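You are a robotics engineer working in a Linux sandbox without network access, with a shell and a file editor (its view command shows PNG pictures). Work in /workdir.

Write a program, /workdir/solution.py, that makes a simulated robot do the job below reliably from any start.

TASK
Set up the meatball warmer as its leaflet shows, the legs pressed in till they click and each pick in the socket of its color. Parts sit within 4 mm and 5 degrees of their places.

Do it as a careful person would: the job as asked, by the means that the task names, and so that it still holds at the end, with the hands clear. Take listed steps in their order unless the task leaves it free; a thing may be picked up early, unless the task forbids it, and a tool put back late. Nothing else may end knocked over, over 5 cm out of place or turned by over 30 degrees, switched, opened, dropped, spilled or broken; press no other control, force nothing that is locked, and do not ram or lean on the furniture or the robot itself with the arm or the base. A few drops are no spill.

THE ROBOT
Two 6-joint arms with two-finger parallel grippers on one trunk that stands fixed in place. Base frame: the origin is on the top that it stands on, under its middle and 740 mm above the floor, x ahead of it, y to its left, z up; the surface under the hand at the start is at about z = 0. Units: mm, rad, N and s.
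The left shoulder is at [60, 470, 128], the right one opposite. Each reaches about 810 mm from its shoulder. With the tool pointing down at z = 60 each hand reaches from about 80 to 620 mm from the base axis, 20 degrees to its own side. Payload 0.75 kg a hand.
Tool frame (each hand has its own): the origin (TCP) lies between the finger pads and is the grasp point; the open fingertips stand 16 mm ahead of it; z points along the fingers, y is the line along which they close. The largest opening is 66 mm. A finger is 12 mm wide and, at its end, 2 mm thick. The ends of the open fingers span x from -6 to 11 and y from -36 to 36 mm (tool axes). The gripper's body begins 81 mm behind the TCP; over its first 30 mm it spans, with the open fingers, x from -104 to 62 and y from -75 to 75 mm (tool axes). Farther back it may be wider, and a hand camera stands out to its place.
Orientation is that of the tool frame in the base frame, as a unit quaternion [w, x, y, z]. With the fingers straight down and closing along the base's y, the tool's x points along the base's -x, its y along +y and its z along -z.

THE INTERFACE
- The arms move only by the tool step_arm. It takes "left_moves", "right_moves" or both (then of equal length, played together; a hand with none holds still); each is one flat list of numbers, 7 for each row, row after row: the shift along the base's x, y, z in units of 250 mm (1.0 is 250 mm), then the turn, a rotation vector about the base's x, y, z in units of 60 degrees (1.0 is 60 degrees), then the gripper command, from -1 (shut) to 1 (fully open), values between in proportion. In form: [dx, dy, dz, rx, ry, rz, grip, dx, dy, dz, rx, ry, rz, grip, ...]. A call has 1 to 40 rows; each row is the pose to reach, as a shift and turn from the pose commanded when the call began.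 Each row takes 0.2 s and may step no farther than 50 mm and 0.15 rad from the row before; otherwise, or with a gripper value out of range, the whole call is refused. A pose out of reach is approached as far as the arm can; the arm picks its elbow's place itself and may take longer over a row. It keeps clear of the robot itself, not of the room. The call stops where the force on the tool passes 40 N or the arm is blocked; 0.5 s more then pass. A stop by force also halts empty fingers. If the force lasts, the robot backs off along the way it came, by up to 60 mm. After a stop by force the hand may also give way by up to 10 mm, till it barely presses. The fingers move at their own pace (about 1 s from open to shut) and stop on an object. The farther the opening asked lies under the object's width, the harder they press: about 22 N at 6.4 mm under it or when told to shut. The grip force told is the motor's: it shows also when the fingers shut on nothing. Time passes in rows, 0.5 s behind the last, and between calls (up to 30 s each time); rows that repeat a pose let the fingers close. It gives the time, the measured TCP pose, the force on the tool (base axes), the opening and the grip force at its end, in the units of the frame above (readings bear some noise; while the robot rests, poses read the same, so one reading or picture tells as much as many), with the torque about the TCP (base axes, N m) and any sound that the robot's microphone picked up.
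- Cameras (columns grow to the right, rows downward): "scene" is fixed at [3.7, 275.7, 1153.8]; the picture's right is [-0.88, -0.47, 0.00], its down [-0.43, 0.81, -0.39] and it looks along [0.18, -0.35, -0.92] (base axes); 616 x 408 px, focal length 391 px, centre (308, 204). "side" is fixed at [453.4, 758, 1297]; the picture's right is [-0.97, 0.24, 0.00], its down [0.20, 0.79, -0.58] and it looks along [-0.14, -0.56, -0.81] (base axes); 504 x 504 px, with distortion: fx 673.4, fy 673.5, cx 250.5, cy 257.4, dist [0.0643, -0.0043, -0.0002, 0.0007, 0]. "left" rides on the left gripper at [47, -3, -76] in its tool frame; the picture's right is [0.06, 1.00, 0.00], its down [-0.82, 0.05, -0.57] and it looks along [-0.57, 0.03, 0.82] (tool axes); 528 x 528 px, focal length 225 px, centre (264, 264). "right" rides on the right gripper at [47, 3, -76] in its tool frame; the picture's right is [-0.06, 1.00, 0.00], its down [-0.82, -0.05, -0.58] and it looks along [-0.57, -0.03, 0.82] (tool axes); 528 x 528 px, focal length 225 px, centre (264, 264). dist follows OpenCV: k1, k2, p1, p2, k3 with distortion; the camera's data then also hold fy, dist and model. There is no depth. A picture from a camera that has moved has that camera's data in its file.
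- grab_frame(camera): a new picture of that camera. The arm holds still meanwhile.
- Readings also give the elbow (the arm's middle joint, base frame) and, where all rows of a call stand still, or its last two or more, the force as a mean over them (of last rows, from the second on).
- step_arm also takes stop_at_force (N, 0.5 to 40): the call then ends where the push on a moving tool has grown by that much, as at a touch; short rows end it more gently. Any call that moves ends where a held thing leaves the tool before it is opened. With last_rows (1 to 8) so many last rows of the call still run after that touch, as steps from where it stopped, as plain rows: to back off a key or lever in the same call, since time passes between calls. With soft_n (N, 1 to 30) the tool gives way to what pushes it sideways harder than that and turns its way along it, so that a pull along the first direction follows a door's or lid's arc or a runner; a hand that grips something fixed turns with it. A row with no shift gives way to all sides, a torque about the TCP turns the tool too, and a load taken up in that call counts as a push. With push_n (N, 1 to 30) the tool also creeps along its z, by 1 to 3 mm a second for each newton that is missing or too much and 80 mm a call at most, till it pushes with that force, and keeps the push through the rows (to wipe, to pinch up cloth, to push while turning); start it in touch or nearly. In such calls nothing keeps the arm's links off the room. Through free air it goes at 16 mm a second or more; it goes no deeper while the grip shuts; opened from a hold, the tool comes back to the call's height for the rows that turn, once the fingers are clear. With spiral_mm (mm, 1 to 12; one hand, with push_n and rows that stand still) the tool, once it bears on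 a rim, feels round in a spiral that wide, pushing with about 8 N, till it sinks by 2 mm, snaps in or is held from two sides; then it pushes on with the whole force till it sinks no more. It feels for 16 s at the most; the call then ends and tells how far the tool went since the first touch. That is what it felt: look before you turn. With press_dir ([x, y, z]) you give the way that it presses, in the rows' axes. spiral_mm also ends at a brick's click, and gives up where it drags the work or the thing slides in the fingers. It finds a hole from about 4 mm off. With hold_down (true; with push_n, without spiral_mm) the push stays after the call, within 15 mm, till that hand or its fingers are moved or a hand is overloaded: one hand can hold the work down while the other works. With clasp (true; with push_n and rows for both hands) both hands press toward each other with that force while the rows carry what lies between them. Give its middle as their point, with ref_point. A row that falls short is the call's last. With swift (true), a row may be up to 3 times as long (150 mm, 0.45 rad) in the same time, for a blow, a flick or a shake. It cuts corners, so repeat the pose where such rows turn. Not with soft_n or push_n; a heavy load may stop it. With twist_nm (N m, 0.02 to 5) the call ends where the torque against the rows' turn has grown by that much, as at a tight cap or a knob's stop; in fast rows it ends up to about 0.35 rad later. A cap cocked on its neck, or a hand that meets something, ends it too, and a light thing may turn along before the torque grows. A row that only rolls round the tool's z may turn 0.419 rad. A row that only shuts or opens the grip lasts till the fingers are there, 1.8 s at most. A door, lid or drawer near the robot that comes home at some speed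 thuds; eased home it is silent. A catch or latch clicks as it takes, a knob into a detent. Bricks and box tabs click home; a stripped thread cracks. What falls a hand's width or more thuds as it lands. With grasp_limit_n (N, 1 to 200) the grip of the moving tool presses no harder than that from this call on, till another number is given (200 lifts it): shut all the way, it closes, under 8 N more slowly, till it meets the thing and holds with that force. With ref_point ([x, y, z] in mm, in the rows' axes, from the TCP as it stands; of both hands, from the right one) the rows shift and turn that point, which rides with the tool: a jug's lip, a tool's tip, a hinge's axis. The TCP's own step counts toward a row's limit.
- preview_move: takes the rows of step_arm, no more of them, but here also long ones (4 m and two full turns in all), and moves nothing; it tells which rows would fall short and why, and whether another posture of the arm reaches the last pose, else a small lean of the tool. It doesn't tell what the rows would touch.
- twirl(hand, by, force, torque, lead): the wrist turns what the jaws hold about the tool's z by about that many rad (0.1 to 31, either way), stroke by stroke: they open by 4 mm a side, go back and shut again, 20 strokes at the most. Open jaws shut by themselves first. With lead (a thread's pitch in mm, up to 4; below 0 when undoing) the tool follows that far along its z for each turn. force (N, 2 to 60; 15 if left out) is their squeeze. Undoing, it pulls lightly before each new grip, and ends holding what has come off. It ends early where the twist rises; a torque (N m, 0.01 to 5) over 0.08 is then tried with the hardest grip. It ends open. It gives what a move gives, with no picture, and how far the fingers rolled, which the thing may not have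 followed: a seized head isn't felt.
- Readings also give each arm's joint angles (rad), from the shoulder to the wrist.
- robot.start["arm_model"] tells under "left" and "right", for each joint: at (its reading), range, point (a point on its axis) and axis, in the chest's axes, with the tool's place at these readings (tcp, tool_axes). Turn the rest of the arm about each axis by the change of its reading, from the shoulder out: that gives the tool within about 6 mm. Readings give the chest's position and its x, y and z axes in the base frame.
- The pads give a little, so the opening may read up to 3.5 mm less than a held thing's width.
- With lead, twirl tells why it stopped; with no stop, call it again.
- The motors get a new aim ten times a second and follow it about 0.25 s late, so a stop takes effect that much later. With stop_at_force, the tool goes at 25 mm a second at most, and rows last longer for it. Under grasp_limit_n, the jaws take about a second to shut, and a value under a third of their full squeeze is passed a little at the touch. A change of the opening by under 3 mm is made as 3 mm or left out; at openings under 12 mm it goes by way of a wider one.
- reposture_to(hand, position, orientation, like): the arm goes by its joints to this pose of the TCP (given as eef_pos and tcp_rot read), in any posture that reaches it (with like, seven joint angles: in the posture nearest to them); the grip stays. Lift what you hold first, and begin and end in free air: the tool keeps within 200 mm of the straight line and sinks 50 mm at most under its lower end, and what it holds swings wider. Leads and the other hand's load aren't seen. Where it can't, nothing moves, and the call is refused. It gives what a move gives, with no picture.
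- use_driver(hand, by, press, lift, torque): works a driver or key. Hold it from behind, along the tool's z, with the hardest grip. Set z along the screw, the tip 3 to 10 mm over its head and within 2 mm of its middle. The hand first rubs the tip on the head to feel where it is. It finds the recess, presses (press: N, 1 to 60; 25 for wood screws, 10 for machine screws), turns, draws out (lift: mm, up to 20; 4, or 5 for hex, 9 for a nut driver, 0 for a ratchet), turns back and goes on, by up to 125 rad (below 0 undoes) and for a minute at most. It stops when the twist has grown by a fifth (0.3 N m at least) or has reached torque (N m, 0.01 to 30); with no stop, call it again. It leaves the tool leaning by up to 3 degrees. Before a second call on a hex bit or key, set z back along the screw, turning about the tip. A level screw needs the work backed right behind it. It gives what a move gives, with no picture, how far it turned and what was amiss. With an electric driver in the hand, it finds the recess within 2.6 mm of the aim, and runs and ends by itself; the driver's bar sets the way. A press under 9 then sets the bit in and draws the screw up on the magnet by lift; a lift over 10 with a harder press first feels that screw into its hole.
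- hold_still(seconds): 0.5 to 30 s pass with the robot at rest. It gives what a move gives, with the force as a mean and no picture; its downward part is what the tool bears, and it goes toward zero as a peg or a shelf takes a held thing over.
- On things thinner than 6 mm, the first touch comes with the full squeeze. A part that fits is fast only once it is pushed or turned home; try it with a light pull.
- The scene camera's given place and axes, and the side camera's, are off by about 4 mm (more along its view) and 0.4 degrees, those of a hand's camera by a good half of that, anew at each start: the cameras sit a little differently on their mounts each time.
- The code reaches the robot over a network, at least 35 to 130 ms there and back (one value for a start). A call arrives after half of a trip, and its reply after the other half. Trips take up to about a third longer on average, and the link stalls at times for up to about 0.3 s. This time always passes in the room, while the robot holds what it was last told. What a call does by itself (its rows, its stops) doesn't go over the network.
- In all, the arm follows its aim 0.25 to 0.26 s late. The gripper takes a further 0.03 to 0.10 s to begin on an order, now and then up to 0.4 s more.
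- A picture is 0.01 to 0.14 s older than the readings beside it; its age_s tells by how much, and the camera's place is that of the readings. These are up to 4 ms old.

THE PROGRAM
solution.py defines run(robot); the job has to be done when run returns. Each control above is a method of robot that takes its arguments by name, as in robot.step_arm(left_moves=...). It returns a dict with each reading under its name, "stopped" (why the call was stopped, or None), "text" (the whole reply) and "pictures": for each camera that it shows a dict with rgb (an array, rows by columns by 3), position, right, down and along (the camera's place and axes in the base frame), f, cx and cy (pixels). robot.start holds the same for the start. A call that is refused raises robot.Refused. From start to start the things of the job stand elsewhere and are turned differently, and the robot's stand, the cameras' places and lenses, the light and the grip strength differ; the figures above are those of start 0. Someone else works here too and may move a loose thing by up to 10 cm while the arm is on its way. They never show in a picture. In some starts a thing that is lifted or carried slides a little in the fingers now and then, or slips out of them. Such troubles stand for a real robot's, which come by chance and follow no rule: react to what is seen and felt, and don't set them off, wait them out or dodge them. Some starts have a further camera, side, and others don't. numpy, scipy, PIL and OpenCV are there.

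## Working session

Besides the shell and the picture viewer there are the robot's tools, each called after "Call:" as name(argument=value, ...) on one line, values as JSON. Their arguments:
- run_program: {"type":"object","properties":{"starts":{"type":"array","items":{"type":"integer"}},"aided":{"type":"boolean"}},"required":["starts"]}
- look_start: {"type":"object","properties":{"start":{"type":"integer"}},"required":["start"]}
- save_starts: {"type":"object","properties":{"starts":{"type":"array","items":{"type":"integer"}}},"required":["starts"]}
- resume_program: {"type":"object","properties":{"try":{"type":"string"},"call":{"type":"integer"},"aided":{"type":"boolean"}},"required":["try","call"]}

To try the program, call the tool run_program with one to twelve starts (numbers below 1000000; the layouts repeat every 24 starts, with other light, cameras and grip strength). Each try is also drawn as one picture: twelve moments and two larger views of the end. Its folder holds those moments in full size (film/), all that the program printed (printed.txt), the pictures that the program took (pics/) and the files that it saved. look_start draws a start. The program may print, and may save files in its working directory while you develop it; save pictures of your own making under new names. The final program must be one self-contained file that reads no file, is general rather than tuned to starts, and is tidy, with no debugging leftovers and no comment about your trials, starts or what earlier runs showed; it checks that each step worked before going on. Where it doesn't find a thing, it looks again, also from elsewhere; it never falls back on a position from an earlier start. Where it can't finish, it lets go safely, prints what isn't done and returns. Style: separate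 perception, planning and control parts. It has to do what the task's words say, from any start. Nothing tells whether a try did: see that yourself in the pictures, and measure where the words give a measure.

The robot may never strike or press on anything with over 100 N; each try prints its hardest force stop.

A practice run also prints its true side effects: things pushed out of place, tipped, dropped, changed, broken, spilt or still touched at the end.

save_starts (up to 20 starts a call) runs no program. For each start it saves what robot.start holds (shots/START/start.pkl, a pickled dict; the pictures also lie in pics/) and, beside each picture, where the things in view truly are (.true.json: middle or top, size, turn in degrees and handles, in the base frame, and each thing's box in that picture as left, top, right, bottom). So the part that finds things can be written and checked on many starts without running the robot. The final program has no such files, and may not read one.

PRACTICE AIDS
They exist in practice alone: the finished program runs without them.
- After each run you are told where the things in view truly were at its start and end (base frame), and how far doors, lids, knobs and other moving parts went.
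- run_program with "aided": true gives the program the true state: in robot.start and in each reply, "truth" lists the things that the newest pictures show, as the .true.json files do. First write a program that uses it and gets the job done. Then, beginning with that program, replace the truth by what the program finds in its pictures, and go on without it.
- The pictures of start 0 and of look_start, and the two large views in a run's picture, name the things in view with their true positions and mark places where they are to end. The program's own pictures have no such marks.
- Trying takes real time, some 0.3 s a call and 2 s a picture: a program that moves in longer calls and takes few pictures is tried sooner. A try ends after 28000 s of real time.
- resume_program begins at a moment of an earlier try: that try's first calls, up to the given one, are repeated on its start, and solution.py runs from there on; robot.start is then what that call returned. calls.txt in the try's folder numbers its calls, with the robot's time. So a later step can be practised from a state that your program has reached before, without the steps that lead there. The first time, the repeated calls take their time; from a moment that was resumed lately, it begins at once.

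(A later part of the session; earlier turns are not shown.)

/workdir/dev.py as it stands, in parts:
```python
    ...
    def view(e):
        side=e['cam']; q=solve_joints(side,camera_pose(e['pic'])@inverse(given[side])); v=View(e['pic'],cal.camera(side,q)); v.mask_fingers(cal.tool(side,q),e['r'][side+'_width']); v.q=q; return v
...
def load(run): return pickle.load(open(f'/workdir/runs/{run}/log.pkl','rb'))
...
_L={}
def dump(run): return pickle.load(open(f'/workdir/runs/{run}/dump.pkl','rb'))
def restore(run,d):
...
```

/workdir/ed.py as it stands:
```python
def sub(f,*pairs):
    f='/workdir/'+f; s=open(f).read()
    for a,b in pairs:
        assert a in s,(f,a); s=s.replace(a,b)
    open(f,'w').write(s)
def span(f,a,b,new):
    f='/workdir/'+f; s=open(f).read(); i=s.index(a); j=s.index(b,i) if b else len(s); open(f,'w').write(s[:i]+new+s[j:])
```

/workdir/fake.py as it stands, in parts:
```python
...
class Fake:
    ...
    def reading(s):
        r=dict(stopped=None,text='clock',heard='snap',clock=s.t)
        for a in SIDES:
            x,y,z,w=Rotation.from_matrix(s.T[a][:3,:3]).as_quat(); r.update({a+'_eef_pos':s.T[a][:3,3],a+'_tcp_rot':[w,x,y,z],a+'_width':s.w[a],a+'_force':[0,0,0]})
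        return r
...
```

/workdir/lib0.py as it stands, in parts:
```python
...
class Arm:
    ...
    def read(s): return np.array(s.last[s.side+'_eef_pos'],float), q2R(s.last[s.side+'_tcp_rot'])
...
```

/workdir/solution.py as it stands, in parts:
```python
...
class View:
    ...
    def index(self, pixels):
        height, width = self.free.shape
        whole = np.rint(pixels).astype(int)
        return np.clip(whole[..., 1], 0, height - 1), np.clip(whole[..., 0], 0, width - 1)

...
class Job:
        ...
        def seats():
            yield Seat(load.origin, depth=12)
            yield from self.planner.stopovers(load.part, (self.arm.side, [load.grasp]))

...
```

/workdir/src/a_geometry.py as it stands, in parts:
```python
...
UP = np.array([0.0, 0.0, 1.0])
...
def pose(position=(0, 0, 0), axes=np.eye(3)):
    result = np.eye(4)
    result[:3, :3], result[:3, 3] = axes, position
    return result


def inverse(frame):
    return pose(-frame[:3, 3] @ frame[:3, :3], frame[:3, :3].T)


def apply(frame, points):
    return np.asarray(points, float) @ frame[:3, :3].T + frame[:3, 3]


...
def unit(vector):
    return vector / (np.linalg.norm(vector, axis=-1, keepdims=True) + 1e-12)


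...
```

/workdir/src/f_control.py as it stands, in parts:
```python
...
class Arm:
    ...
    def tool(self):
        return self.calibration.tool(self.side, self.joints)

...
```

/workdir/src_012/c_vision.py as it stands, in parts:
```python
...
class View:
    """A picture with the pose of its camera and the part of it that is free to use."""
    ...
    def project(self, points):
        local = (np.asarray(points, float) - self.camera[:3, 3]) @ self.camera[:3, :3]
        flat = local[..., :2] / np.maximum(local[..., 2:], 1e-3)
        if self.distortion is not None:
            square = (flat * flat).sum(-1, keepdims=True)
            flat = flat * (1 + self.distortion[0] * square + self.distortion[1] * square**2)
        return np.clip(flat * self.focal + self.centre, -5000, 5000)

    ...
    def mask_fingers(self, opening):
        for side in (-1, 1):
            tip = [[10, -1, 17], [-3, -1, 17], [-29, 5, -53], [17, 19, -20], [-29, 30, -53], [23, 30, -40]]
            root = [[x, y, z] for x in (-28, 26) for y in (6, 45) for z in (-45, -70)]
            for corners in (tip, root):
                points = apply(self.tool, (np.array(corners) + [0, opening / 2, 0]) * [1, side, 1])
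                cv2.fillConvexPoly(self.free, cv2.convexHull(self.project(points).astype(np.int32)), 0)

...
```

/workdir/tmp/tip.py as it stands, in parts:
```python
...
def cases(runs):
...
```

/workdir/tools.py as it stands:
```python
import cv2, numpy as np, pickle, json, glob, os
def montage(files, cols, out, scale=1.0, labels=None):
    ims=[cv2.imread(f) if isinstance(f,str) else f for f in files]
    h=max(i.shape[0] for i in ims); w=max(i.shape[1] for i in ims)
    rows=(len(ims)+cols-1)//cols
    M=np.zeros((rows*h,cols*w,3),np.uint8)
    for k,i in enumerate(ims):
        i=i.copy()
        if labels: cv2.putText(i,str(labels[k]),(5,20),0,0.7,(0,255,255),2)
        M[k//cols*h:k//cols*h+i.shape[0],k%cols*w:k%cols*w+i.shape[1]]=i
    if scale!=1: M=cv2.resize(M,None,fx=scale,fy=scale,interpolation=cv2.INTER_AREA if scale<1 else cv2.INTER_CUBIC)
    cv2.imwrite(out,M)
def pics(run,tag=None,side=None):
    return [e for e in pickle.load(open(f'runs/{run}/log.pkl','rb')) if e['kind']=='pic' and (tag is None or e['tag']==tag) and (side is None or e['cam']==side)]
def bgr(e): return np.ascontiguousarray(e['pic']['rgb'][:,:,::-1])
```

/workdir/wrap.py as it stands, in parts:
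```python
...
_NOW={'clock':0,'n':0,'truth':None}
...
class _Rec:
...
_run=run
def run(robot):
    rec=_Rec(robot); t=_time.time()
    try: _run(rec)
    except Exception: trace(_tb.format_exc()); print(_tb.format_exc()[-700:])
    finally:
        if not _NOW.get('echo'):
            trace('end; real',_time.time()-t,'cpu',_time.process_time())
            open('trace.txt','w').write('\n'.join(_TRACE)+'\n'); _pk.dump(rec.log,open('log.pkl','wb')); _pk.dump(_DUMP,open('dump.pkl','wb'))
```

```bash
cd /workdir && cat tmp/t.sh tmp/show.py tmp/raw.py tmp/tip.py tmp/truth.py tmp/calls.py; cat fake.py
```

```text
grep -v -e register -e preview /workdir/runs/${4:-013}_start$1/trace.txt | awk -v a=$2 -v b=$3 '$1>=a && $1<=b' | cut -c1-5,13-165
import sys; sys.path.insert(0,'/workdir')
from dev import *
# usage: show.py scale crop run:n[:view] ...   -> tmp/o.png
scale,crop=float(sys.argv[1]),int(sys.argv[2]); ims=[]; lab=[]
for a in sys.argv[3:]:
    a=a.split(':'); run=a[0].replace('s','_start'); n=int(a[1])
    d=[d for d in dump(run) if d['n']==n and d['frame'] is not None][-1]; sc,p,V=restore(run,d)
    for v in (V if len(a)<3 else [V[int(a[2])]]):
        ims.append(draw(v,[(p.kind.shape,d['frame'])],scale,crop,0.6)); lab.append(':'.join(a[:2]))
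montage(ims,min(len(ims),4),'/workdir/tmp/o.png',1,lab)
import sys; sys.path.insert(0,'/workdir')
from dev import *
# usage: raw.py scale run:n[,n..] ...   -> tmp/o.png
ims=[]; lab=[]
for a in sys.argv[2:]:
    run,ns=a.split(':'); L=load(run.replace('s','_start'))
    for n in map(int,ns.split(',')):
        while L[n][0]!='grab_frame': n+=1
        p=list(unpack(L[n][2])['pictures'].values())[0]; ims.append((255*(p['rgb'][:,:,::-1]/255.)**.6).astype(np.uint8)); lab.append(f'{run}:{n}')
montage(ims,min(len(ims),4),'/workdir/tmp/o.png',float(sys.argv[1]),lab)
import sys; sys.path.insert(0,'/workdir')
from dev import *
# strips along the pick's axis for all in-hand looks with a seeing grasp; reference = pose at the grab
def cases(runs):
    for run in runs:
        D=dump(run); last=None; ref=None
        for k,d in enumerate(D):
            if 'pick' not in d['part'] or d['pivot'] is None or isinstance(d['doubt'],str): ref=None if d['pivot'] is None else ref; continue
            if d['n']==last: continue
            last=d['n']; tool=d['views'][0]['tool']; f=inverse(tool)@d['prior']
            if ref is None: ref=f
            if ref[2,2]<-0.55 and ref[0,2]<0: yield run,d,ref
if __name__=='__main__':
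  S=[];lab=[]
  for run,d,ref in cases(['013_start'+s for s in sys.argv[1:]]):
    sc,p,V=restore(run,d); v=V[0]; f=v.tool@ref
    a,b=v.project(apply(f,[[0,0,0],[0,0,30]])); t=unit(a-b); n=np.array([-t[1],t[0]])
    g=(a+np.arange(60,-60,-.5)[:,None,None]*t+np.arange(-12,12,.5)[None,:,None]*n).astype(np.float32)
    im=cv2.remap((255*(v.rgb[:,:,::-1]/255.)**.6).astype(np.uint8),g[...,0],g[...,1],cv2.INTER_CUBIC); im[120,:6]=(0,255,0); im[120,-6:]=(0,255,0); im[:,-1]=0
    cv2.putText(im,str(d['n']),(0,10),0,.35,(0,255,255)); cv2.putText(im,run[9:],(0,22),0,.35,(0,255,255)); S.append(im)
  while len(S)%32: S.append(S[0]*0)
  cv2.imwrite('/workdir/tmp/o.png',np.vstack([np.hstack(S[i:i+32]) for i in range(0,len(S),32)])); print(len(S))
import sys; sys.path.insert(0,'/workdir')
from dev import *
L=load(sys.argv[1].replace('s','_start')); last=None
for n,(name,kw,r) in enumerate(L):
    if int(sys.argv[3])<=n<=int(sys.argv[4]) and name=='grab_frame' and r.get('truth'):
        k=[(t['centre'],t['tilt'],t['yaw']) for t in r['truth'] if sys.argv[2] in t['name']]
        if k and k!=last: print(n,k); last=k
import sys; sys.path.insert(0,'/workdir')
from dev import *
np.set_printoptions(precision=1)
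run=sys.argv[1].replace('s','_start'); L=load(run); a,b=map(int,sys.argv[2:4]); side=sys.argv[4] if len(sys.argv)>4 else 'right'
for n in range(a,b+1):
    name,kw,r=L[n]
    if name=='preview_move': continue
    if name=='grab_frame':
        t=[(x['name'],np.round(x['centre'],1).tolist(),x.get('tilt')) for x in r.get('truth',[]) if len(sys.argv)>5 and sys.argv[5] in x['name']]
        print(n,'pic',t if t else ''); continue
    R=np.reshape(kw.get(side+'_moves',[0]*7),(-1,7))
    print(n,name[:4],'%.1f'%r['clock'],len(R),'cmd',R[-1,:3]*250,'g%.0f'%(33*(R[-1,6]+1)),'pos',np.array(r[side+'_eef_pos']),'w',r[side+'_width'],'gf',r[side+'_gripper_force'],'F',np.array(r[side+'_force']),(r['stopped'] or '')[:60],*[l for l in r['text'].split('\n') if 'heard' in l])
"""kinematics-only stand-in robot with truth-based perception: checks that the planning code runs"""
import pickle,json,glob,sys,time,numpy as np
exec(open('/workdir/solution.py').read())
class Fake:
    class Refused(Exception): pass
    def __init__(s,k=0):
        s.start=pickle.load(open(f'/workdir/shots/{k}/start.pkl','rb')); s.T={a:reading_pose(s.start,a) for a in SIDES}; s.w={a:66 for a in SIDES}; s.t=0
        s.m={a:inverse(s.T[a])@camera_pose(s.start['pictures'][a]) for a in SIDES}; s.pics=0
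        T=json.load(open(glob.glob(f'/workdir/shots/{k}/pics/*scene.true.json')[0])); s.truth=T if isinstance(T,list) else T['things']
    def reading(s):
        r=dict(stopped=None,text='clock',heard='snap',clock=s.t)
        for a in SIDES:
            x,y,z,w=Rotation.from_matrix(s.T[a][:3,:3]).as_quat(); r.update({a+'_eef_pos':s.T[a][:3,3],a+'_tcp_rot':[w,x,y,z],a+'_width':s.w[a],a+'_force':[0,0,0]})
        return r
    def preview_move(s,**k): return dict(text='every row is in reach')
    def hold_still(s,**k): return s.reading()
    def step_arm(s,**k):
        for a in SIDES:
            if a+'_moves' in k:
                R=np.reshape(k[a+'_moves'],(-1,7)); assert len(R)<=40; T0=p=s.T[a]
                for r in R:
                    T=pose(T0[:3,3]+r[:3]*250,rotation(r[3:6]*60*DEG)@T0[:3,:3]); assert steps_between(p,T,50,.15)<1; p=T
                s.T[a]=T; s.w[a]=33*(r[6]+1) or NOW.get('w',0); s.t+=.2*len(R)+.5
        return s.reading()
    def grab_frame(s,camera):
        p=dict(s.start['pictures'][camera]); s.pics+=1
        if camera in SIDES: C=s.T[camera]@s.m[camera]; p.update(position=C[:3,3],right=C[:3,0],down=C[:3,1],along=C[:3,2])
        return dict(pictures={camera:p})
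NOW={}
H={'pick':62.3,'leg':35.3,'lid':21.2,'pot':34.6,'ring':4.5,'cup':6.8,'light':10.3}
def setup(k):
    F=Fake(k); left=list(F.truth)
    Calibration.learn=lambda s,v:1; Calibration.fit_mount=lambda *a:0; Scene.register=lambda *a:0
    Arm.SAG=np.zeros(6); Arm.slack=lambda s,j:np.zeros(6); Arm.LEAST_MOVE=0
    Scene.measure=lambda s,p,V,f,*a:(f,.8); Scene.identify=lambda s,p,V,f:(f,.8)
    g=globals(); g['board_grey']=lambda *a:np.ones(3); g['socket_colours']=lambda *a:dict(zip([PALETTE[i] for i in (5,1,4,3,2,0)],PICK_SEATS))
    g['find_tray']=lambda V,b,o:Fit(b@pose([14,300*o,0]),1,1,None)
    def search(s,p,V,*a):
        if not left or p.frame is not None: return p.frame
        n=str(p).split()[-1]; t=next(t for t in left if t['name'].split()[-1]==n and (n!='pick' or p.colour.name in t['name'])); left.remove(t); c=np.array(t['centre'])
        R=rot_x(90*DEG) if n=='pick' else rot_z((t['yaw']-30*(n=='ring'))*DEG)
        if t['tilt'] and n!='pick':
            d=c[:2]-(s.board@pose([14,300*np.sign(c[1]),0]))[:2,3]; e=np.abs(d)-TRAY_HALF; o=np.zeros(3); o[e.argmax()]=np.sign(d[e.argmax()]); R=rotation(np.cross(UP,o)*t['tilt']*DEG)@R
        NOW.setdefault('cover',[]).append(len(s.showing(p,V,pose(c,R)@pose([0,0,-H[n]]))))
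        return pose(c,R)@pose([0,0,-H[n]])
    Scene.search=search; Scene._likeliest=None; Scene.colour_share=lambda *a:1; Scene.still_there=lambda *a:True; _NOW['fake']=1
    def grips(s): return True
    Job.grips=grips
    return F
if __name__=='__main__':
    tk=Job.grab
    def take(s,p,m,v): NOW['w']=m[0].grasp.width; return tk(s,p,m,v)
    Job.grab=take
    for k in map(int,sys.argv[1:]):
        _TRACE.clear(); NOW.clear(); t=time.time(); F=setup(k); _NOW['echo']=0
        import os,io,contextlib; os.chdir('/tmp'); _NOW['n']=0
        with contextlib.redirect_stdout(io.StringIO()): run(F)
        P=[l.split() for l in _TRACE if ' plan ' in l and 'TROUBLE' not in l]
        print(k,'sim',round(F.t),'cpu',round(time.time()-t),'cover',min(NOW.get('cover',[0])),'plans',len(P),'max cost',max([float(p[4]) for p in P]+[0]),'options',sum('option' in l for l in _TRACE),[' '.join(p[3:5]+p[6:11]) for p in P[13:15]],flush=True)
        for l in [l for l in _TRACE if any(w in l for w in ('TROUBLE in advance','Traceback'))][:2]: print(l[:1500])
        if len(sys.argv)==2: print('\n'.join(l for l in _TRACE if ' plan ' in l))
```

```bash
cd /workdir && grep -h -B1 -A1 "no way\|no arm" runs/013_start{12,13,16,18,19,20,5}/trace.txt | cut -c1-170 | head -90
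```

```text
 675  996.9     load [ 2.1  0.2  0.1 -0.8  0.5 -0.5] width 10.90 q [-1.2  0.7  1.3 -0.8  0.6 -2.1]
 675  996.9 TROUBLE in travel the left arm finds no way
 675  996.9 TROUBLE in put the left arm finds no way
 675  996.9 TROUBLE in advance the left arm finds no way
 679 1007.7       register [-0.  -0.6  0.2] [-0.  -0.  -0.1]
--
1039 1570.1   SEARCH white pick 2 (array([ 522.8, -114.3,    5.7]), array([ 0., -1.,  0.]))
1039 1570.1 TROUBLE in travel the right arm finds no way
1039 1570.1 TROUBLE in travel the right arm finds no way
1041 1579.8 TROUBLE in travel the left arm finds no way
1041 1579.8 TROUBLE in travel the left arm finds no way
1041 1579.8 TROUBLE in locate no arm gets to a viewpoint
1041 1579.8 TROUBLE in advance no arm gets to a viewpoint
1041 1579.8   RECOVERED 0
1041 1579.8 TROUBLE in travel the left arm finds no way
1041 1579.8 TROUBLE in travel the left arm finds no way
1043 1580.7 TROUBLE in travel the right arm finds no way
1043 1580.7 TROUBLE in travel the right arm finds no way
1043 1580.7 TROUBLE in locate no arm gets to a viewpoint
1043 1580.7 TROUBLE in advance no arm gets to a viewpoint
1043 1580.7   RECOVERED 0
--
 551  769.4 preview_move left hand would fall short: row 14, 15 (row 14: joint 6 at its end (1 is at the shoulder); short by 5.0 mm and
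 551  769.4 TROUBLE in travel the left arm finds no way
 551  769.4 TROUBLE in put the left arm finds no way
 551  769.4 TROUBLE in advance the left arm finds no way
 552  771.4 step_arm stops so far: 2, the hardest at 40 N
--
 733 1066.0 preview_move left hand would fall short: row 19, 20 (row 19: joint 6 at its end (1 is at the shoulder); short by 3.0 mm and
 733 1066.0 TROUBLE in travel the left arm finds no way
 733 1066.0 TROUBLE in put the left arm finds no way
 733 1066.0 TROUBLE in advance the left arm finds no way
 734 1069.1 step_arm stops so far: 2, the hardest at 40 N
--
 772 1131.7     load [-1.1  0.4  0.1  0.  -0.3  0.2] width 10.80 q [-1.2  0.7  1.3 -0.7  0.6  0.9]
 772 1131.7 TROUBLE in travel the left arm finds no way
 772 1131.7 TROUBLE in put the left arm finds no way
 772 1131.7 TROUBLE in advance the left arm finds no way
 773 1135.0 step_arm stops so far: 2, the hardest at 40 N
 773 1135.0 TROUBLE in travel the left arm finds no way
 773 1135.0 TROUBLE in put the left arm finds no way
 773 1135.0 TROUBLE in travel the left arm finds no way
 773 1135.0 TROUBLE in put the left arm finds no way
 773 1135.0 TROUBLE in travel the left arm finds no way
 773 1135.0 TROUBLE in put the left arm finds no way
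 773 1135.0 TROUBLE in travel the left arm finds no way
 773 1135.0 TROUBLE in put the left arm finds no way
 773 1135.0 TROUBLE in travel the left arm finds no way
 773 1135.0 TROUBLE in put the left arm finds no way
 773 1135.0 TROUBLE in travel the left arm finds no way
 773 1135.0 TROUBLE in put the left arm finds no way
 774 1148.3 step_arm stops so far: 2, the hardest at 40 N
--
1042 1618.5   SEARCH white pick 2 (array([520.6, -98.9,   5.6]), array([ 0., -1.,  0.]))
1042 1618.5 TROUBLE in travel the right arm finds no way
1042 1618.5 TROUBLE in travel the right arm finds no way
1044 1626.9 step_arm stops so far: 2, the hardest at 40 N
1044 1626.9 TROUBLE in travel the left arm finds no way
1044 1626.9 TROUBLE in travel the left arm finds no way
1044 1626.9 TROUBLE in locate no arm gets to a viewpoint
1044 1626.9 TROUBLE in advance no arm gets to a viewpoint
1044 1626.9   RECOVERED 0
1044 1626.9 TROUBLE in travel the left arm finds no way
1044 1626.9 TROUBLE in travel the left arm finds no way
1046 1627.8 step_arm stops so far: 2, the hardest at 40 N
1046 1627.8 TROUBLE in travel the right arm finds no way
1046 1627.8 TROUBLE in travel the right arm finds no way
1046 1627.8 TROUBLE in locate no arm gets to a viewpoint
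1046 1627.8 TROUBLE in advance no arm gets to a viewpoint
1046 1627.8   RECOVERED 0
1046 1627.8 TROUBLE in travel the right arm finds no way
1046 1627.8 TROUBLE in travel the right arm finds no way
1048 1628.8 step_arm stops so far: 2, the hardest at 40 N
1048 1628.8 TROUBLE in travel the left arm finds no way
1048 1628.8 TROUBLE in travel the left arm finds no way
1048 1628.8 TROUBLE in locate no arm gets to a viewpoint
1048 1628.8 TROUBLE in advance no arm gets to a viewpoint
1048 1628.8   RECOVERED 0
1048 1628.8 TROUBLE in travel the left arm finds no way
1048 1628.8 TROUBLE in travel the left arm finds no way
1050 1629.7 step_arm stops so far: 2, the hardest at 40 N
1050 1629.7 TROUBLE in travel the right arm finds no way
1050 1629.7 TROUBLE in travel the right arm finds no way
1050 1629.7 TROUBLE in locate no arm gets to a viewpoint
1050 1629.7 TROUBLE in advance no arm gets to a viewpoint
1050 1629.7   RECOVERED 0
1050 1629.7 TROUBLE in travel the right arm finds no way
1050 1629.7 TROUBLE in travel the right arm finds no way
1052 1630.7 step_arm stops so far: 2, the hardest at 40 N
1052 1630.7 TROUBLE in travel the left arm finds no way
```

```bash
cd /workdir && bash tmp/t.sh 12 660 700 | cut -c1-150; echo; bash tmp/t.sh 13 535 575 | grep -v "stops so far" | cut -c1-150; grep -h "preview" runs/013_start13/trace.txt | awk '$1>=540 && $1<=552' | cut -c1-170
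```

```text
 661       measure yellow pick 2 merit 0.56 moved [ 2.3 -2.  -0.1] [1.3 0.  0. ]
 661       colour 0.89
 661 LOCATED yellow pick right [-173.2 -207.4    5.6] tilt [12.4 55.9] yaw -104.10
 661   plan left 4.71 grasp 0 to [335.1  66.9  21.7] [0. 0. 1.] q [-1.2  0.8  1.3 -0.8  0.5 -2.1]
 666       measure yellow pick 1 merit 0.68 moved [-2.   2.4  0.5] [ 0.8 -0.1  0. ]
 666       measure yellow pick 1 merit 0.70 moved [0.  0.1 0.3] [-0.  -0.4  0.3]
 670     home_in 3 [0.4 0.1 3. ] [0.  0.2 0.1]
 673   GRABBED yellow pick width 11.00 in hand [ 1.3 -0.9 -0.4 -0.2  0.2  0.5]
 675       measure yellow pick 1 merit 0.55 moved [-0.9 -0.7  0.5] [-0.3  0.5  0. ]
 675       measure yellow pick 1 merit 0.60 moved [-1.1 -0.7  0.4] [-0.3  0.4  1.1]
 675     load [ 2.1  0.2  0.1 -0.8  0.5 -0.5] width 10.90 q [-1.2  0.7  1.3 -0.8  0.6 -2.1]
 675 TROUBLE in travel the left arm finds no way
 675 TROUBLE in put the left arm finds no way
 675 TROUBLE in advance the left arm finds no way
 679       measure yellow pick 1 merit 0.58 moved [ 0.1 -0.  -1.2] [-0.5 -1.5  0.1]
 679       measure yellow pick 1 merit 0.65 moved [ 0.2 -0.  -2.8] [-0.6  0.1  1.5]
 679     load [ 0.1  0.3  2.2 -1.5  0.7 -1.9] width 10.90 q [-1.3  0.7  1.3 -0.7  0.6 -2.2]
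 686     home_in 7 [-0.9  0.3 -1.4] [-0.2 -0.   0. ]
 690     lower True 4 [-1.5 -0.2  1.2] F [-0.5  2.7  4.8]
 693   PUT
 693   RECOVERED 18

 536       measure pot ring 2 merit 0.65 moved [-0.9  0.2  0.2] [-0.5 -0.3  0.2]
 536       colour 0.89
 536 LOCATED pot ring left [-162.1  341.5    9.3] tilt [-6.1 -0.1] yaw 51.62
 536   plan left 2.84 grasp 27 to [333.7 -50.4  84.8] [0. 0. 1.] q [-1.1 -0.1  2.4 -0.1  0.9  2.2]
 539       measure pot ring 3 merit 0.57 moved [-0.  -0.4 -1.1] [-0.2  0.6  0.1]
 539       measure pot ring 1 merit 0.71 moved [-0.  -0.9  0.7] [-0.2 -0.4 -0.2]
 543     home_in 3 [-0.3  0.3  2. ] [ 0.2  0.1 -0.2]
 546   GRABBED pot ring width 17.90 in hand [-0.7 -0.  -0.6 -0.   0.2 -0.2]
 548       measure pot ring 1 merit 0.68 moved [ 1.  -0.6  0.5] [-0.4 -0.4 -0.2]
 548       measure pot ring 1 merit 0.68 moved [ 1.  -0.6  0.5] [-0.4 -0.3 -0.1]
 548     load [ 0.2  0.4 -1.   0.1  0.7 -0. ] width 17.90 q [-1.1 -0.1  2.4 -0.2  1.   2.3]
 551 TROUBLE in travel the left arm finds no way
 551 TROUBLE in put the left arm finds no way
 551 TROUBLE in advance the left arm finds no way
 555       measure pot ring 1 merit 0.69 moved [-0. -0. -0.] [ 0. -0. -0.]
 555       measure pot ring 1 merit 0.70 moved [-0. -0. -0.] [ 0. -0. -0.]
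 555     load [ 0.2  0.4 -0.9  0.1  0.7 -0. ] width 17.90 q [-1.1 -0.1  2.3 -0.2  1.   2.3]
 558     home_in 3 [-0.1  0.1  2.8] [ 0.   0.1 -0. ]
 562     lower True 4 [ 0.4 -1.1  0. ] F [ 1.2 -2.   8.7]
 565   PUT
 565   RECOVERED 14
 572       measure pot ring 2 merit 0.65 moved [-0.8 -0.7  1.1] [ 0.2 -0.7  0.3]
 572       colour 0.89
 572 LOCATED pot ring left [-162.9  340.3    9.3] tilt [-6.2 -0.1] yaw 52.04
 572   plan left 2.92 grasp 48 to [333.7 -50.4  84.8] [0. 0. 1.] q [-0.7 -0.1  2.5 -0.5  0.8  1.8]
 575       measure pot ring 3 merit 0.55 moved [ 0.  -0.2 -0.3] [-0.7 -0.1  0.1]
 575       measure pot ring 1 merit 0.62 moved [ 0.2 -1.  -0.4] [ 0.5  0.2 -0.2]
 549  769.4 preview_move left hand would fall short: row 14, 15 (row 14: joint 6 at its end (1 is at the shoulder); short by 4.0 mm and
 550  769.4 preview_move left hand would fall short: row 15, 16, 17, 18 (row 15: the arm is stretched; short by 8.0 mm and 2.81 rad; an
 551  769.4 preview_move left hand would fall short: row 14, 15 (row 14: joint 6 at its end (1 is at the shoulder); short by 5.0 mm and
```

```bash
cd /workdir && for s in 12 13 15 16 18 19 20 5; do grep -h calibrated runs/013_start$s/trace.txt | cut -c13-; done; python3 - <<'E'
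import pickle
s=pickle.load(open('/workdir/shots/0/start.pkl','rb'))
for j in s['arm_model']['left']['joints'] if 'joints' in s['arm_model']['left'] else s['arm_model']['left']: print(j)
E
```

```text
calibrated left [335.5 -47.5] [-1.2  0.2 -0.   3.3 -0.6  2.9]
calibrated right [335.1 -48.1] [ 0.9  0.  -0.4 -1.1 -0.7  3.3]
calibrated left [342.  -45.3] [-1.2  0.6 -0.2  5.1 -1.4 -0.8]
calibrated right [333.7 -50.4] [ 0.7  0.2 -0.3 -2.2  0.5 -3.5]
calibrated left [330.7 -52.8] [ 0.8  0.2 -0.4 -2.8  1.9 -0.4]
calibrated right [331.2 -51.8] [-1.4  0.  -0.2  2.5  2.5 -0.2]
calibrated left [339. -49.] [ 0.1 -0.2 -0.3 -0.4 -1.2  1. ]
calibrated right [336.4 -50.4] [ 0.2  0.  -0.  -0.8 -0.3  0.9]
calibrated left [340.6 -48. ] [-0.7  0.4 -0.3  1.9 -1.8 -1.2]
calibrated right [341.  -48.3] [ 0.7  0.2 -0.5 -0.3 -2.3  1.6]
calibrated left [332.3  -0.4] [ 0.8 -0.2 -0.3 -2.4  1.4  3.8]
calibrated right [328.6  -2.3] [-0.6 -0.   0.3  0.5  2.4 -0.4]
calibrated left [339.5 -50.3] [-0.5  0.4  0.1  1.3 -1.7  2.8]
calibrated right [344.4 -48. ] [ 1.   0.4 -0.4 -1.5 -3.3  3. ]
calibrated left [339.1 -47.1] [-0.2 -0.  -0.1  1.3 -0.4  1.2]
calibrated right [332.4 -50.7] [-0.4 -0.1 -0.   0.7  1.3  0.8]
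at
range
point
axis
slides
tcp
tool_axes
```

```bash
cd /workdir && cat replay.py; cat build.py; tail -n1 runs/013_start*/trace.txt | grep -v '^$' | paste - - | cut -c1-120; python3 - <<'E'
import pickle,numpy as np
s=pickle.load(open('/workdir/shots/0/start.pkl','rb'))
print(np.round(s['arm_model']['left']['range'],2).tolist())
E
```

```text
"""re-creates the views and states that a run's program had, from the dumps in views.pkl"""
import glob,sys
s=''.join(open(f).read() for f in sorted(glob.glob('/workdir/src/[a-z]_*.py')))
if '--dev' in sys.argv: s+='\n_HOOKS='+repr(open('/workdir/hooks.py').read())+open('/workdir/wrap.py').read()
open('/workdir/solution.py','w').write(s); compile(s,'solution.py','exec'); print(len(s.split('\n')),'lines')
==> runs/013_start12/trace.txt <==	1165 1771.3 end; real 3850.28 cpu 377.70
==> runs/013_start13/trace.txt <==	1158 1799.8 end; real 4085.22 cpu 342.99
==> runs/013_start15/trace.txt <==	 729 1075.4 end; real 2469.81 cpu 406.77
==> runs/013_start16/trace.txt <==	1207 1853.6 end; real 3965.56 cpu 440.54
==> runs/013_start18/trace.txt <==	1556 2466.3 end; real 5366.38 cpu 633.58
==> runs/013_start19/trace.txt <==	1038 1595.1 end; real 3621.99 cpu 321.19
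==> runs/013_start20/trace.txt <==	1822 3020.5 end; real 6755.59 cpu 1159.79
==> runs/013_start5/trace.txt <==	1536 2466.1 end; real 5279.62 cpu 660.62
[[-3.05, 3.05], [-1.82, 1.22], [0.0, 0.0], [0.03, 3.11], [-3.05, 3.05], [-1.83, 2.2], [-3.05, 3.05]]
```

```bash
cd /workdir && ls runs/013_start12 | head; cat >> hooks.py <<'E'

_STATES=[]
def _state(job,why,**more):
    c=job.calibration; L=job.load
    _STATES.append(dict(n=_NOW['n'],why=why,cal={k:v for k,v in c.__dict__.items() if k!='sightings'},trays=job.scene.trays,frames=[q.frame for q in job.scene.parts],placed=[q.placed for q in job.scene.parts],
        side=job.arm.side,readings={k:{a:b for a,b in v.reading.items() if a not in('pictures','truth')} for k,v in job.arms.items()},aims={k:v.aim for k,v in job.arms.items()},
        load=L and dict(index=job.scene.parts.index(L.part),grasp=L.grasp.__dict__,frame=L.frame,origin=L.origin),seats={job.scene.parts.index(p):s.__dict__ for p,s in job.seats.items()},**more))
_ji=Job.__init__
def _jinit(s,r): _ji(s,r); _NOW['job']=s
Job.__init__=_jinit
def _on_trouble(owner,name,more):
    f=getattr(owner,name)
    def g(*a,**k):
        try: return f(*a,**k)
        except Trouble as e:
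            if len(_STATES)<60: _state(_NOW['job'],name+': '+str(e),**more(*a,**k))
            raise
    setattr(owner,name,g)
_on_trouble(Job,'travel',lambda s,e,rest=1,beyond=None:dict(ends=list(e),beyond=beyond))
_on_trouble(Planner,'plan',lambda s,p,*a:dict(index=s.scene.parts.index(p)))
E
python3 - <<'E'
from ed import *
sub('wrap.py',("_pk.dump(_DUMP,open('dump.pkl','wb'))","_pk.dump(_DUMP,open('dump.pkl','wb')); _pk.dump(_STATES,open('states.pkl','wb'))"))
E
python3 build.py --dev; cp solution.py tmp/sol013.py
cat > replay.py <<'E'
"""replay.py solution run last: runs the program against a try's log, keeps the states at troubles"""
import sys,pickle,os,cv2,numpy as np
cv2.setNumThreads(1)
exec(open(sys.argv[1]).read())
L=pickle.load(open(f'/workdir/runs/{sys.argv[2]}/log.pkl','rb'))
def unpack(r):
    r=dict(r)
    if r.get('pictures'): r['pictures']={k:dict(p,rgb=cv2.imdecode(p['rgb'],1)) for k,p in r['pictures'].items()}
    return r
class End(BaseException): pass
class R:
    class Refused(Exception): pass
    def __init__(s): s.start=unpack(L[0][2]); s.n=0
    def __getattr__(s,name):
        def call(**kw):
            s.n+=1
            if s.n>int(sys.argv[3]) or s.n>=len(L): raise End
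            nm,k,r=L[s.n]
            if nm!=name or any(np.shape(kw[a])!=np.shape(k[a]) or (not isinstance(k[a],str) and np.abs(np.subtract(kw[a],k[a])).max()>.02) for a in kw): print('diverged at',s.n,name,nm); raise End
            if 'refused' in r: raise s.Refused(r['refused'])
            return unpack(r)
        return call
try: _run(_Rec(R()))
except End: pass
pickle.dump(_STATES,open(f'/workdir/runs/{sys.argv[2]}/states.pkl','wb')); print(sys.argv[2],[(s['n'],s['why'][:20]) for s in _STATES][:12])
E
(export OMP_NUM_THREADS=1 OPENBLAS_NUM_THREADS=1; (for a in "12 680" "16 1207" "20 110"; do set -- $a; python3 replay.py tmp/sol013.py 013_start$1 $2 | grep -v Trying; done > tmp/a.txt 2>&1 &) ; (for a in "13 790" "19 1038" "18 700"; do set -- $a; python3 replay.py tmp/sol013.py 013_start$1 $2| grep -v Trying; done > tmp/b.txt 2>&1 &) ); sleep 100; cat tmp/a.txt tmp/b.txt
```

```text
calls.txt
dump.pkl
film
film.png
log.pkl
pics
printed.txt
solution.py
trace.txt
1873 lines
```

```bash
cd /workdir && OMP_NUM_THREADS=1 python3 tmp/tip.py 12 16 19 18 13 5 20 && python3 -c "
import cv2; im=cv2.imread('/workdir/tmp/o.png'); print(im.shape)"
```

```text
128
(960, 1536, 3)
```

View /workdir/tmp/o.png

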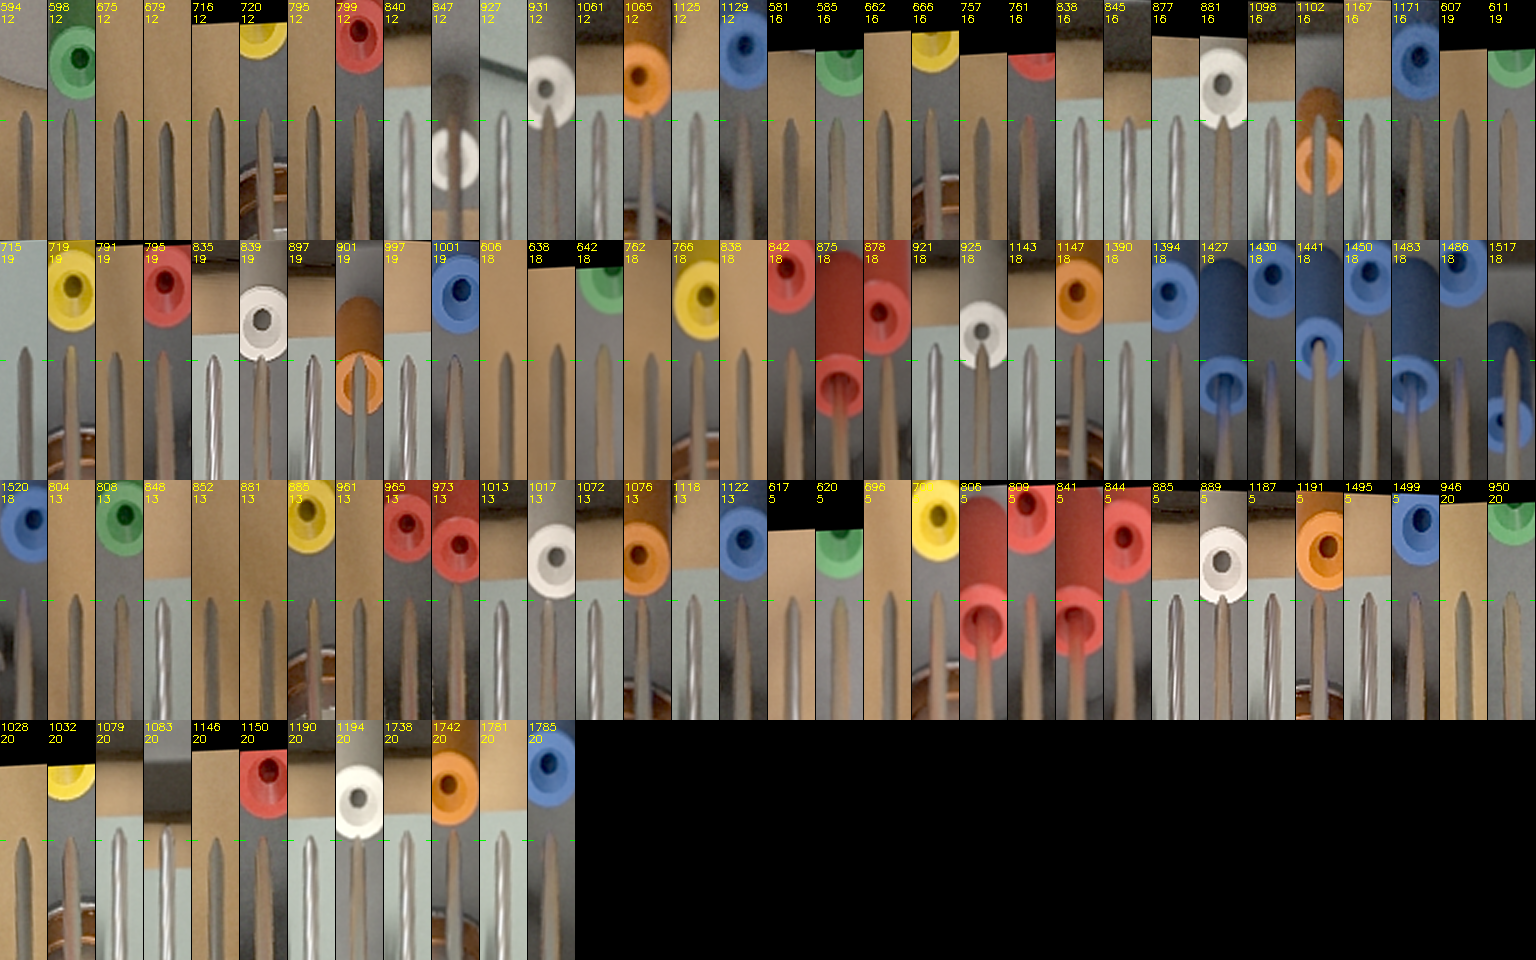

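```bash
cd /workdir && cat tmp/a.txt tmp/b.txt; cat > tmp/tipc.py <<'E'
import sys; sys.path.insert(0,'/workdir'); sys.path.insert(0,'/workdir/tmp')
from dev import *
from tip import cases
C=[]
for run,d,ref in cases(['013_start'+s for s in '12 16 19 18 13 5 20'.split()]):
    sc,p,V=restore(run,d); v=V[0]; e=d['views'][0]
    pic=_L[run][e['n']][2]['pictures'][e['side']] if 0 else None
    import dev
    C.append(dict(run=run,d=d,ref=ref,pic=dev._L[run][e['n']][2]['pictures'][e['side']],truth=v.truth))
pickle.dump(C,open('/workdir/tmp/tipc.pkl','wb')); print(len(C))
E
sed -i '/if 0 else None/d' tmp/tipc.py; OMP_NUM_THREADS=1 python3 tmp/tipc.py
```

```text
108
```

```bash
cd /workdir && cat > tmp/tip2.py <<'E'
import sys; sys.path.insert(0,'/workdir')
from dev import *
PADS=pose([3,0,10])
def mk(c):
    e=c['d']['views'][0]; v=View(dict(c['pic'],rgb=cv2.imdecode(c['pic']['rgb'],1)),e['camera']); v.tool=e['tool']; v.grey=e['grey']; v.mask_fingers(e['opening']); return v
def shaft_end(view,frame,dbg=None):
    heights=np.arange(45,-30,-0.5)
    axis=view.project(apply(frame,np.outer(heights,UP)))
    along=unit(axis[-1]-axis[0]); normal=along[::-1]*[1,-1]
    half=1.45*view.focal[0]/apply(inverse(view.camera)@frame,np.outer(heights,UP))[:,2:]
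    def tone(off):
        g=(axis+off*normal).astype(np.float32)[None]
        return cv2.remap(view.tone,g[...,0],g[...,1],cv2.INTER_LINEAR,borderMode=cv2.BORDER_REPLICATE)[0]
    best=None
    for lat in np.arange(-3,3.1,.5):
        o=lat*(75-heights[:,None])/75
        l,r=tone(o-half-1.5),tone(o+half+1.5)
        inner=np.array([tone(o+k*half) for k in (-.5,0,.5)])
        e=np.minimum(np.linalg.norm(inner-l,axis=2),np.linalg.norm(inner-r,axis=2)).max(0)
        e=e**2/(e**2+K)
        step=np.linalg.norm(np.gradient(axis,axis=0),axis=1)
        gain=np.cumsum((e-T)*step)
        if best is None or gain.max()>best[0]: best=(gain.max(),heights[gain.argmax()],lat,gain,e)
    return best
K,T=float(sys.argv[1]),float(sys.argv[2])
C=pickle.load(open('/workdir/tmp/tipc.pkl','rb')); out=[]
for c in C:
    v=mk(c); f=v.tool@c['ref']; b=shaft_end(v,f); out.append(b[1]); 
    if abs(b[1]+1.5)>3.5: print(c['run'][9:],c['d']['n'],b[1],b[2],round(b[0]),end=' | ')
print(); print(np.percentile(out,[5,25,50,75,95]))
E
for k in "0.1 0.5" "0.2 0.4" "0.2 0.5" "0.4 0.3"; do echo $k; OMP_NUM_THREADS=1 python3 tmp/tip2.py $k; done; cat tmp/a.txt tmp/b.txt
```

```text
0.1 0.5
12 598 -29.5 3.0 49 | 12 720 -29.5 -1.5 55 | 12 799 -29.5 0.0 47 | 12 847 -17.5 -3.0 47 | 12 927 -18.5 0.5 44 | 12 931 -29.5 -2.5 48 | 12 1065 -29.5 -0.5 55 | 12 1129 -28.0 -0.5 48 | 16 581 -29.5 0.0 52 | 16 585 -29.5 0.5 56 | 16 662 -12.0 2.5 50 | 16 666 -29.5 2.0 57 | 16 761 -29.5 2.0 56 | 16 845 -9.5 0.0 42 | 16 877 -29.5 3.0 49 | 16 881 -29.5 -3.0 59 | 16 1102 -29.5 0.5 50 | 16 1171 -24.5 1.5 48 | 19 611 -29.5 -1.0 51 | 19 719 -28.5 0.0 53 | 19 795 -29.5 1.5 50 | 19 839 -29.5 -3.0 48 | 19 901 -29.5 -1.5 53 | 19 1001 -26.0 2.0 46 | 18 642 -29.5 2.5 47 | 18 766 -29.5 -0.5 50 | 18 842 -29.5 -1.5 46 | 18 878 -25.0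 -1.0 53 | 18 921 -6.0 0.5 42 | 18 925 -29.5 -3.0 46 | 18 1143 -5.5 1.0 40 | 18 1147 -27.5 1.5 51 | 18 1390 -7.0 1.0 41 | 18 1394 -27.0 0.0 49 | 18 1427 -29.5 -1.5 43 | 18 1430 -29.5 0.0 40 | 18 1441 -29.5 -1.0 52 | 18 1450 -29.5 -0.5 53 | 18 1483 -29.5 -2.0 46 | 18 1517 -12.5 0.0 46 | 18 1520 -29.5 0.5 48 | 13 808 -29.5 -2.5 36 | 13 885 -29.5 -2.5 40 | 13 961 -29.5 -2.0 38 | 13 965 -29.5 -2.0 43 | 13 973 -29.0 -1.0 49 | 13 1017 -29.5 1.5 44 | 13 1076 -29.5 -0.5 50 | 13 1122 -29.5 3.0 48 | 5 620 -29.5 0.0 61 | 5 696 -29.5 -2.5 48 | 5 700 -29.5 -1.0 47 | 5 806 -29.5 1.0 49 | 5 809 -29.5 -0.5 50 | 5 841 -29.5 2.5 53 | 5 844 -29.5 -2.5 57 | 5 885 -27.5 0.0 42 | 5 889 -29.5 -3.0 53 | 5 1191 -29.5 1.0 56 | 5 1499 -29.5 2.0 49 | 20 946 -29.5 0.0 50 | 20 950 -29.5 -0.5 48 | 20 1032 -29.5 -1.5 59 | 20 1083 -5.5 0.5 43 | 20 1150 -21.0 1.0 58 | 20 1190 -22.5 1.0 44 | 20 1194 -29.5 -3.0 49 | 20 1742 -29.5 0.5 53 | 20 1785 -29.5 1.5 46 | 
[-29.5  -29.5  -27.25  -3.38  -1.  ]
0.2 0.4
12 598 -29.5 3.0 54 | 12 720 -29.5 -1.5 64 | 12 799 -29.5 0.0 54 | 12 847 -17.5 -3.0 53 | 12 927 -18.5 1.0 51 | 12 931 -29.5 -2.5 50 | 12 1065 -29.5 -0.5 62 | 12 1129 -28.0 -0.5 55 | 16 581 -29.5 0.5 63 | 16 585 -29.5 0.5 62 | 16 666 -29.5 2.0 66 | 16 761 -29.5 2.0 64 | 16 845 -9.0 0.0 47 | 16 881 -29.5 -3.0 61 | 16 1102 -20.5 1.5 55 | 16 1171 -24.5 1.5 54 | 19 611 -29.5 1.5 53 | 19 719 -28.5 0.0 61 | 19 795 -29.5 1.5 59 | 19 839 -29.5 -1.0 52 | 19 901 -29.5 -1.0 59 | 19 1001 -26.0 2.0 54 | 18 642 -29.5 2.5 52 | 18 766 -24.5 -1.5 57 | 18 842 -29.5 -1.5 55 | 18 878 -25.0 -1.0 61 | 18 921 -6.0 0.5 50 | 18 925 -29.5 -3.0 48 | 18 1143 -5.5 1.0 47 | 18 1147 -27.5 1.5 58 | 18 1390 -7.0 1.0 47 | 18 1394 -26.5 0.5 56 | 18 1427 -29.5 -1.0 45 | 18 1430 -29.5 0.0 47 | 18 1441 -29.5 -1.0 59 | 18 1450 -29.5 -0.5 61 |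 18 1483 -29.5 -2.0 48 | 18 1517 -12.0 0.0 54 | 18 1520 -29.5 0.5 56 | 13 808 -29.5 1.0 41 | 13 885 -29.5 -2.5 47 | 13 965 -29.5 -1.5 49 | 13 973 -28.5 -1.0 57 | 13 1017 -29.5 2.0 47 | 13 1076 -29.5 -0.5 55 | 13 1122 -29.5 3.0 55 | 5 620 -29.5 0.0 68 | 5 696 -29.5 -2.5 53 | 5 700 -29.5 -1.5 55 | 5 806 -27.5 1.0 51 | 5 809 -29.5 -0.5 58 | 5 841 -29.5 2.5 57 | 5 844 -29.5 -2.5 64 | 5 889 -29.5 -3.0 60 | 5 1191 -29.5 1.0 65 | 5 1499 -29.5 1.5 58 | 20 950 -29.5 -0.5 54 | 20 1032 -29.5 -1.5 69 | 20 1083 -5.5 0.5 51 | 20 1150 -21.0 1.0 67 | 20 1190 -22.5 1.0 50 | 20 1194 -29.5 -3.0 54 | 20 1742 -29.5 0.5 61 | 20 1785 -29.0 1.5 54 | 
[-29.5  -29.5  -21.75  -3.    -1.  ]
0.2 0.5
12 598 -29.5 3.0 41 | 12 720 -29.5 -1.5 49 | 12 799 -29.5 0.0 42 | 12 847 -17.0 -3.0 42 | 12 931 -29.5 -2.5 37 | 12 1065 -29.5 -0.5 49 | 12 1129 -28.0 -0.5 42 | 16 581 -29.5 0.5 47 | 16 585 -29.5 0.5 47 | 16 666 -29.5 2.0 51 | 16 761 -29.5 2.0 48 | 16 881 -29.5 -3.0 45 | 16 1102 -20.5 1.5 44 | 16 1171 -24.5 1.5 42 | 19 719 -28.5 0.0 48 | 19 795 -29.5 1.5 46 | 19 839 -29.5 -1.0 39 | 19 901 -28.5 -1.0 46 | 19 1001 -26.0 2.0 41 | 18 642 -29.5 2.5 37 | 18 766 -24.5 -1.5 45 | 18 842 -29.5 -1.5 42 | 18 875 3.0 0.0 29 | 18 878 -18.5 -1.0 49 | 18 921 -6.0 0.5 41 | 18 925 -29.5 -3.0 35 | 18 1143 -5.5 1.0 38 | 18 1147 -27.0 1.5 46 | 18 1390 -7.0 1.0 38 | 18 1394 -26.5 0.5 44 | 18 1427 -29.5 -1.0 33 | 18 1441 -29.5 -1.0 46 | 18 1450 -29.5 -0.5 49 | 18 1483 -29.5 -2.0 35 | 18 1517 -12.0 0.0 44 | 18 1520 -29.5 0.5 43 | 13 885 -29.5 -2.5 35 | 13 965 -29.5 -1.5 37 | 13 973 -22.5 -1.0 46 | 13 1017 -28.5 2.0 34 | 13 1076 -18.5 3.0 43 | 13 1122 -24.0 3.0 43 | 5 620 -29.5 0.0 52 | 5 700 -29.5 -1.5 42 | 5 806 -23.5 1.0 38 | 5 809 -29.5 -0.5 44 | 5 841 -29.5 2.5 43 | 5 844 -24.0 -2.5 51 | 5 889 -29.5 -3.0 47 | 5 1191 -29.5 1.0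 52 | 5 1499 -29.5 1.5 45 | 20 1032 -29.5 -1.5 53 | 20 1083 -5.5 0.5 42 | 20 1150 -21.0 1.0 53 | 20 1194 -29.5 -3.0 41 | 20 1742 -29.5 0.5 48 | 20 1785 -29.0 1.5 42 | 
[-29.5  -29.5   -5.75  -2.5   -0.68]
0.4 0.3
12 598 -29.5 3.0 55 | 12 720 -29.5 -1.5 71 | 12 799 -29.5 0.0 60 | 12 847 -17.0 -3.0 57 | 12 927 -18.5 1.0 57 | 12 931 -29.5 -2.5 48 | 12 1065 -29.5 1.0 66 | 12 1129 -28.0 -0.5 60 | 16 581 -29.5 0.5 73 | 16 585 -29.5 0.5 65 | 16 666 -29.5 2.0 74 | 16 761 -29.5 2.0 69 | 16 845 -7.0 0.0 52 | 16 881 -29.5 -3.0 58 | 16 1102 -20.5 1.5 58 | 16 1171 -24.5 1.5 59 | 19 611 -29.5 1.5 52 | 19 719 -28.5 -0.5 67 | 19 795 -29.5 1.5 65 | 19 839 -29.5 -1.0 53 | 19 901 -29.5 -1.0 62 | 19 1001 -26.0 2.0 60 | 18 642 -29.5 2.5 53 | 18 766 -24.5 -1.5 61 | 18 842 -29.5 -1.5 63 | 18 875 2.5 0.0 39 | 18 878 -24.5 -1.0 68 | 18 921 -6.0 0.5 57 | 18 925 -29.5 -3.0 46 | 18 1143 -5.5 1.0 52 | 18 1147 -27.5 1.5 63 | 18 1390 -7.0 1.0 52 | 18 1394 -26.5 1.0 61 | 18 1427 -29.5 -1.0 45 | 18 1430 -29.5 0.5 54 | 18 1441 -29.5 -0.5 63 | 18 1450 -29.5 -0.5 68 | 18 1483 -29.5 -2.5 46 | 18 1517 -12.0 0.0 60 | 18 1520 -29.5 0.5 63 | 13 808 -29.5 1.0 42 | 13 885 -29.5 -2.5 53 | 13 965 -29.5 -0.5 56 | 13 973 -28.5 -1.0 63 | 13 1017 -29.0 2.0 46 | 13 1076 -29.5 3.0 59 | 13 1122 -29.5 3.0 60 | 5 620 -29.5 -2.5 72 | 5 700 -29.5 -1.5 60 | 5 806 -23.0 -1.0 51 | 5 809 -29.5 -0.5 64 | 5 841 -29.5 2.5 58 | 5 844 -24.0 2.5 70 | 5 889 -29.5 -3.0 63 | 5 1191 -29.5 1.0 72 | 5 1499 -29.5 1.5 65 | 20 950 -29.5 -1.0 60 | 20 1032 -29.5 -1.5 76 | 20 1083 -5.5 1.5 58 | 20 1150 -21.0 1.0 74 | 20 1190 -21.5 1.0 55 | 20 1194 -29.5 -2.5 56 | 20 1742 -29.5 0.5 68 | 20 1785 -29.0 1.5 61 | 
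[-29.5  -29.5  -20.75  -3.    -1.  ]
```

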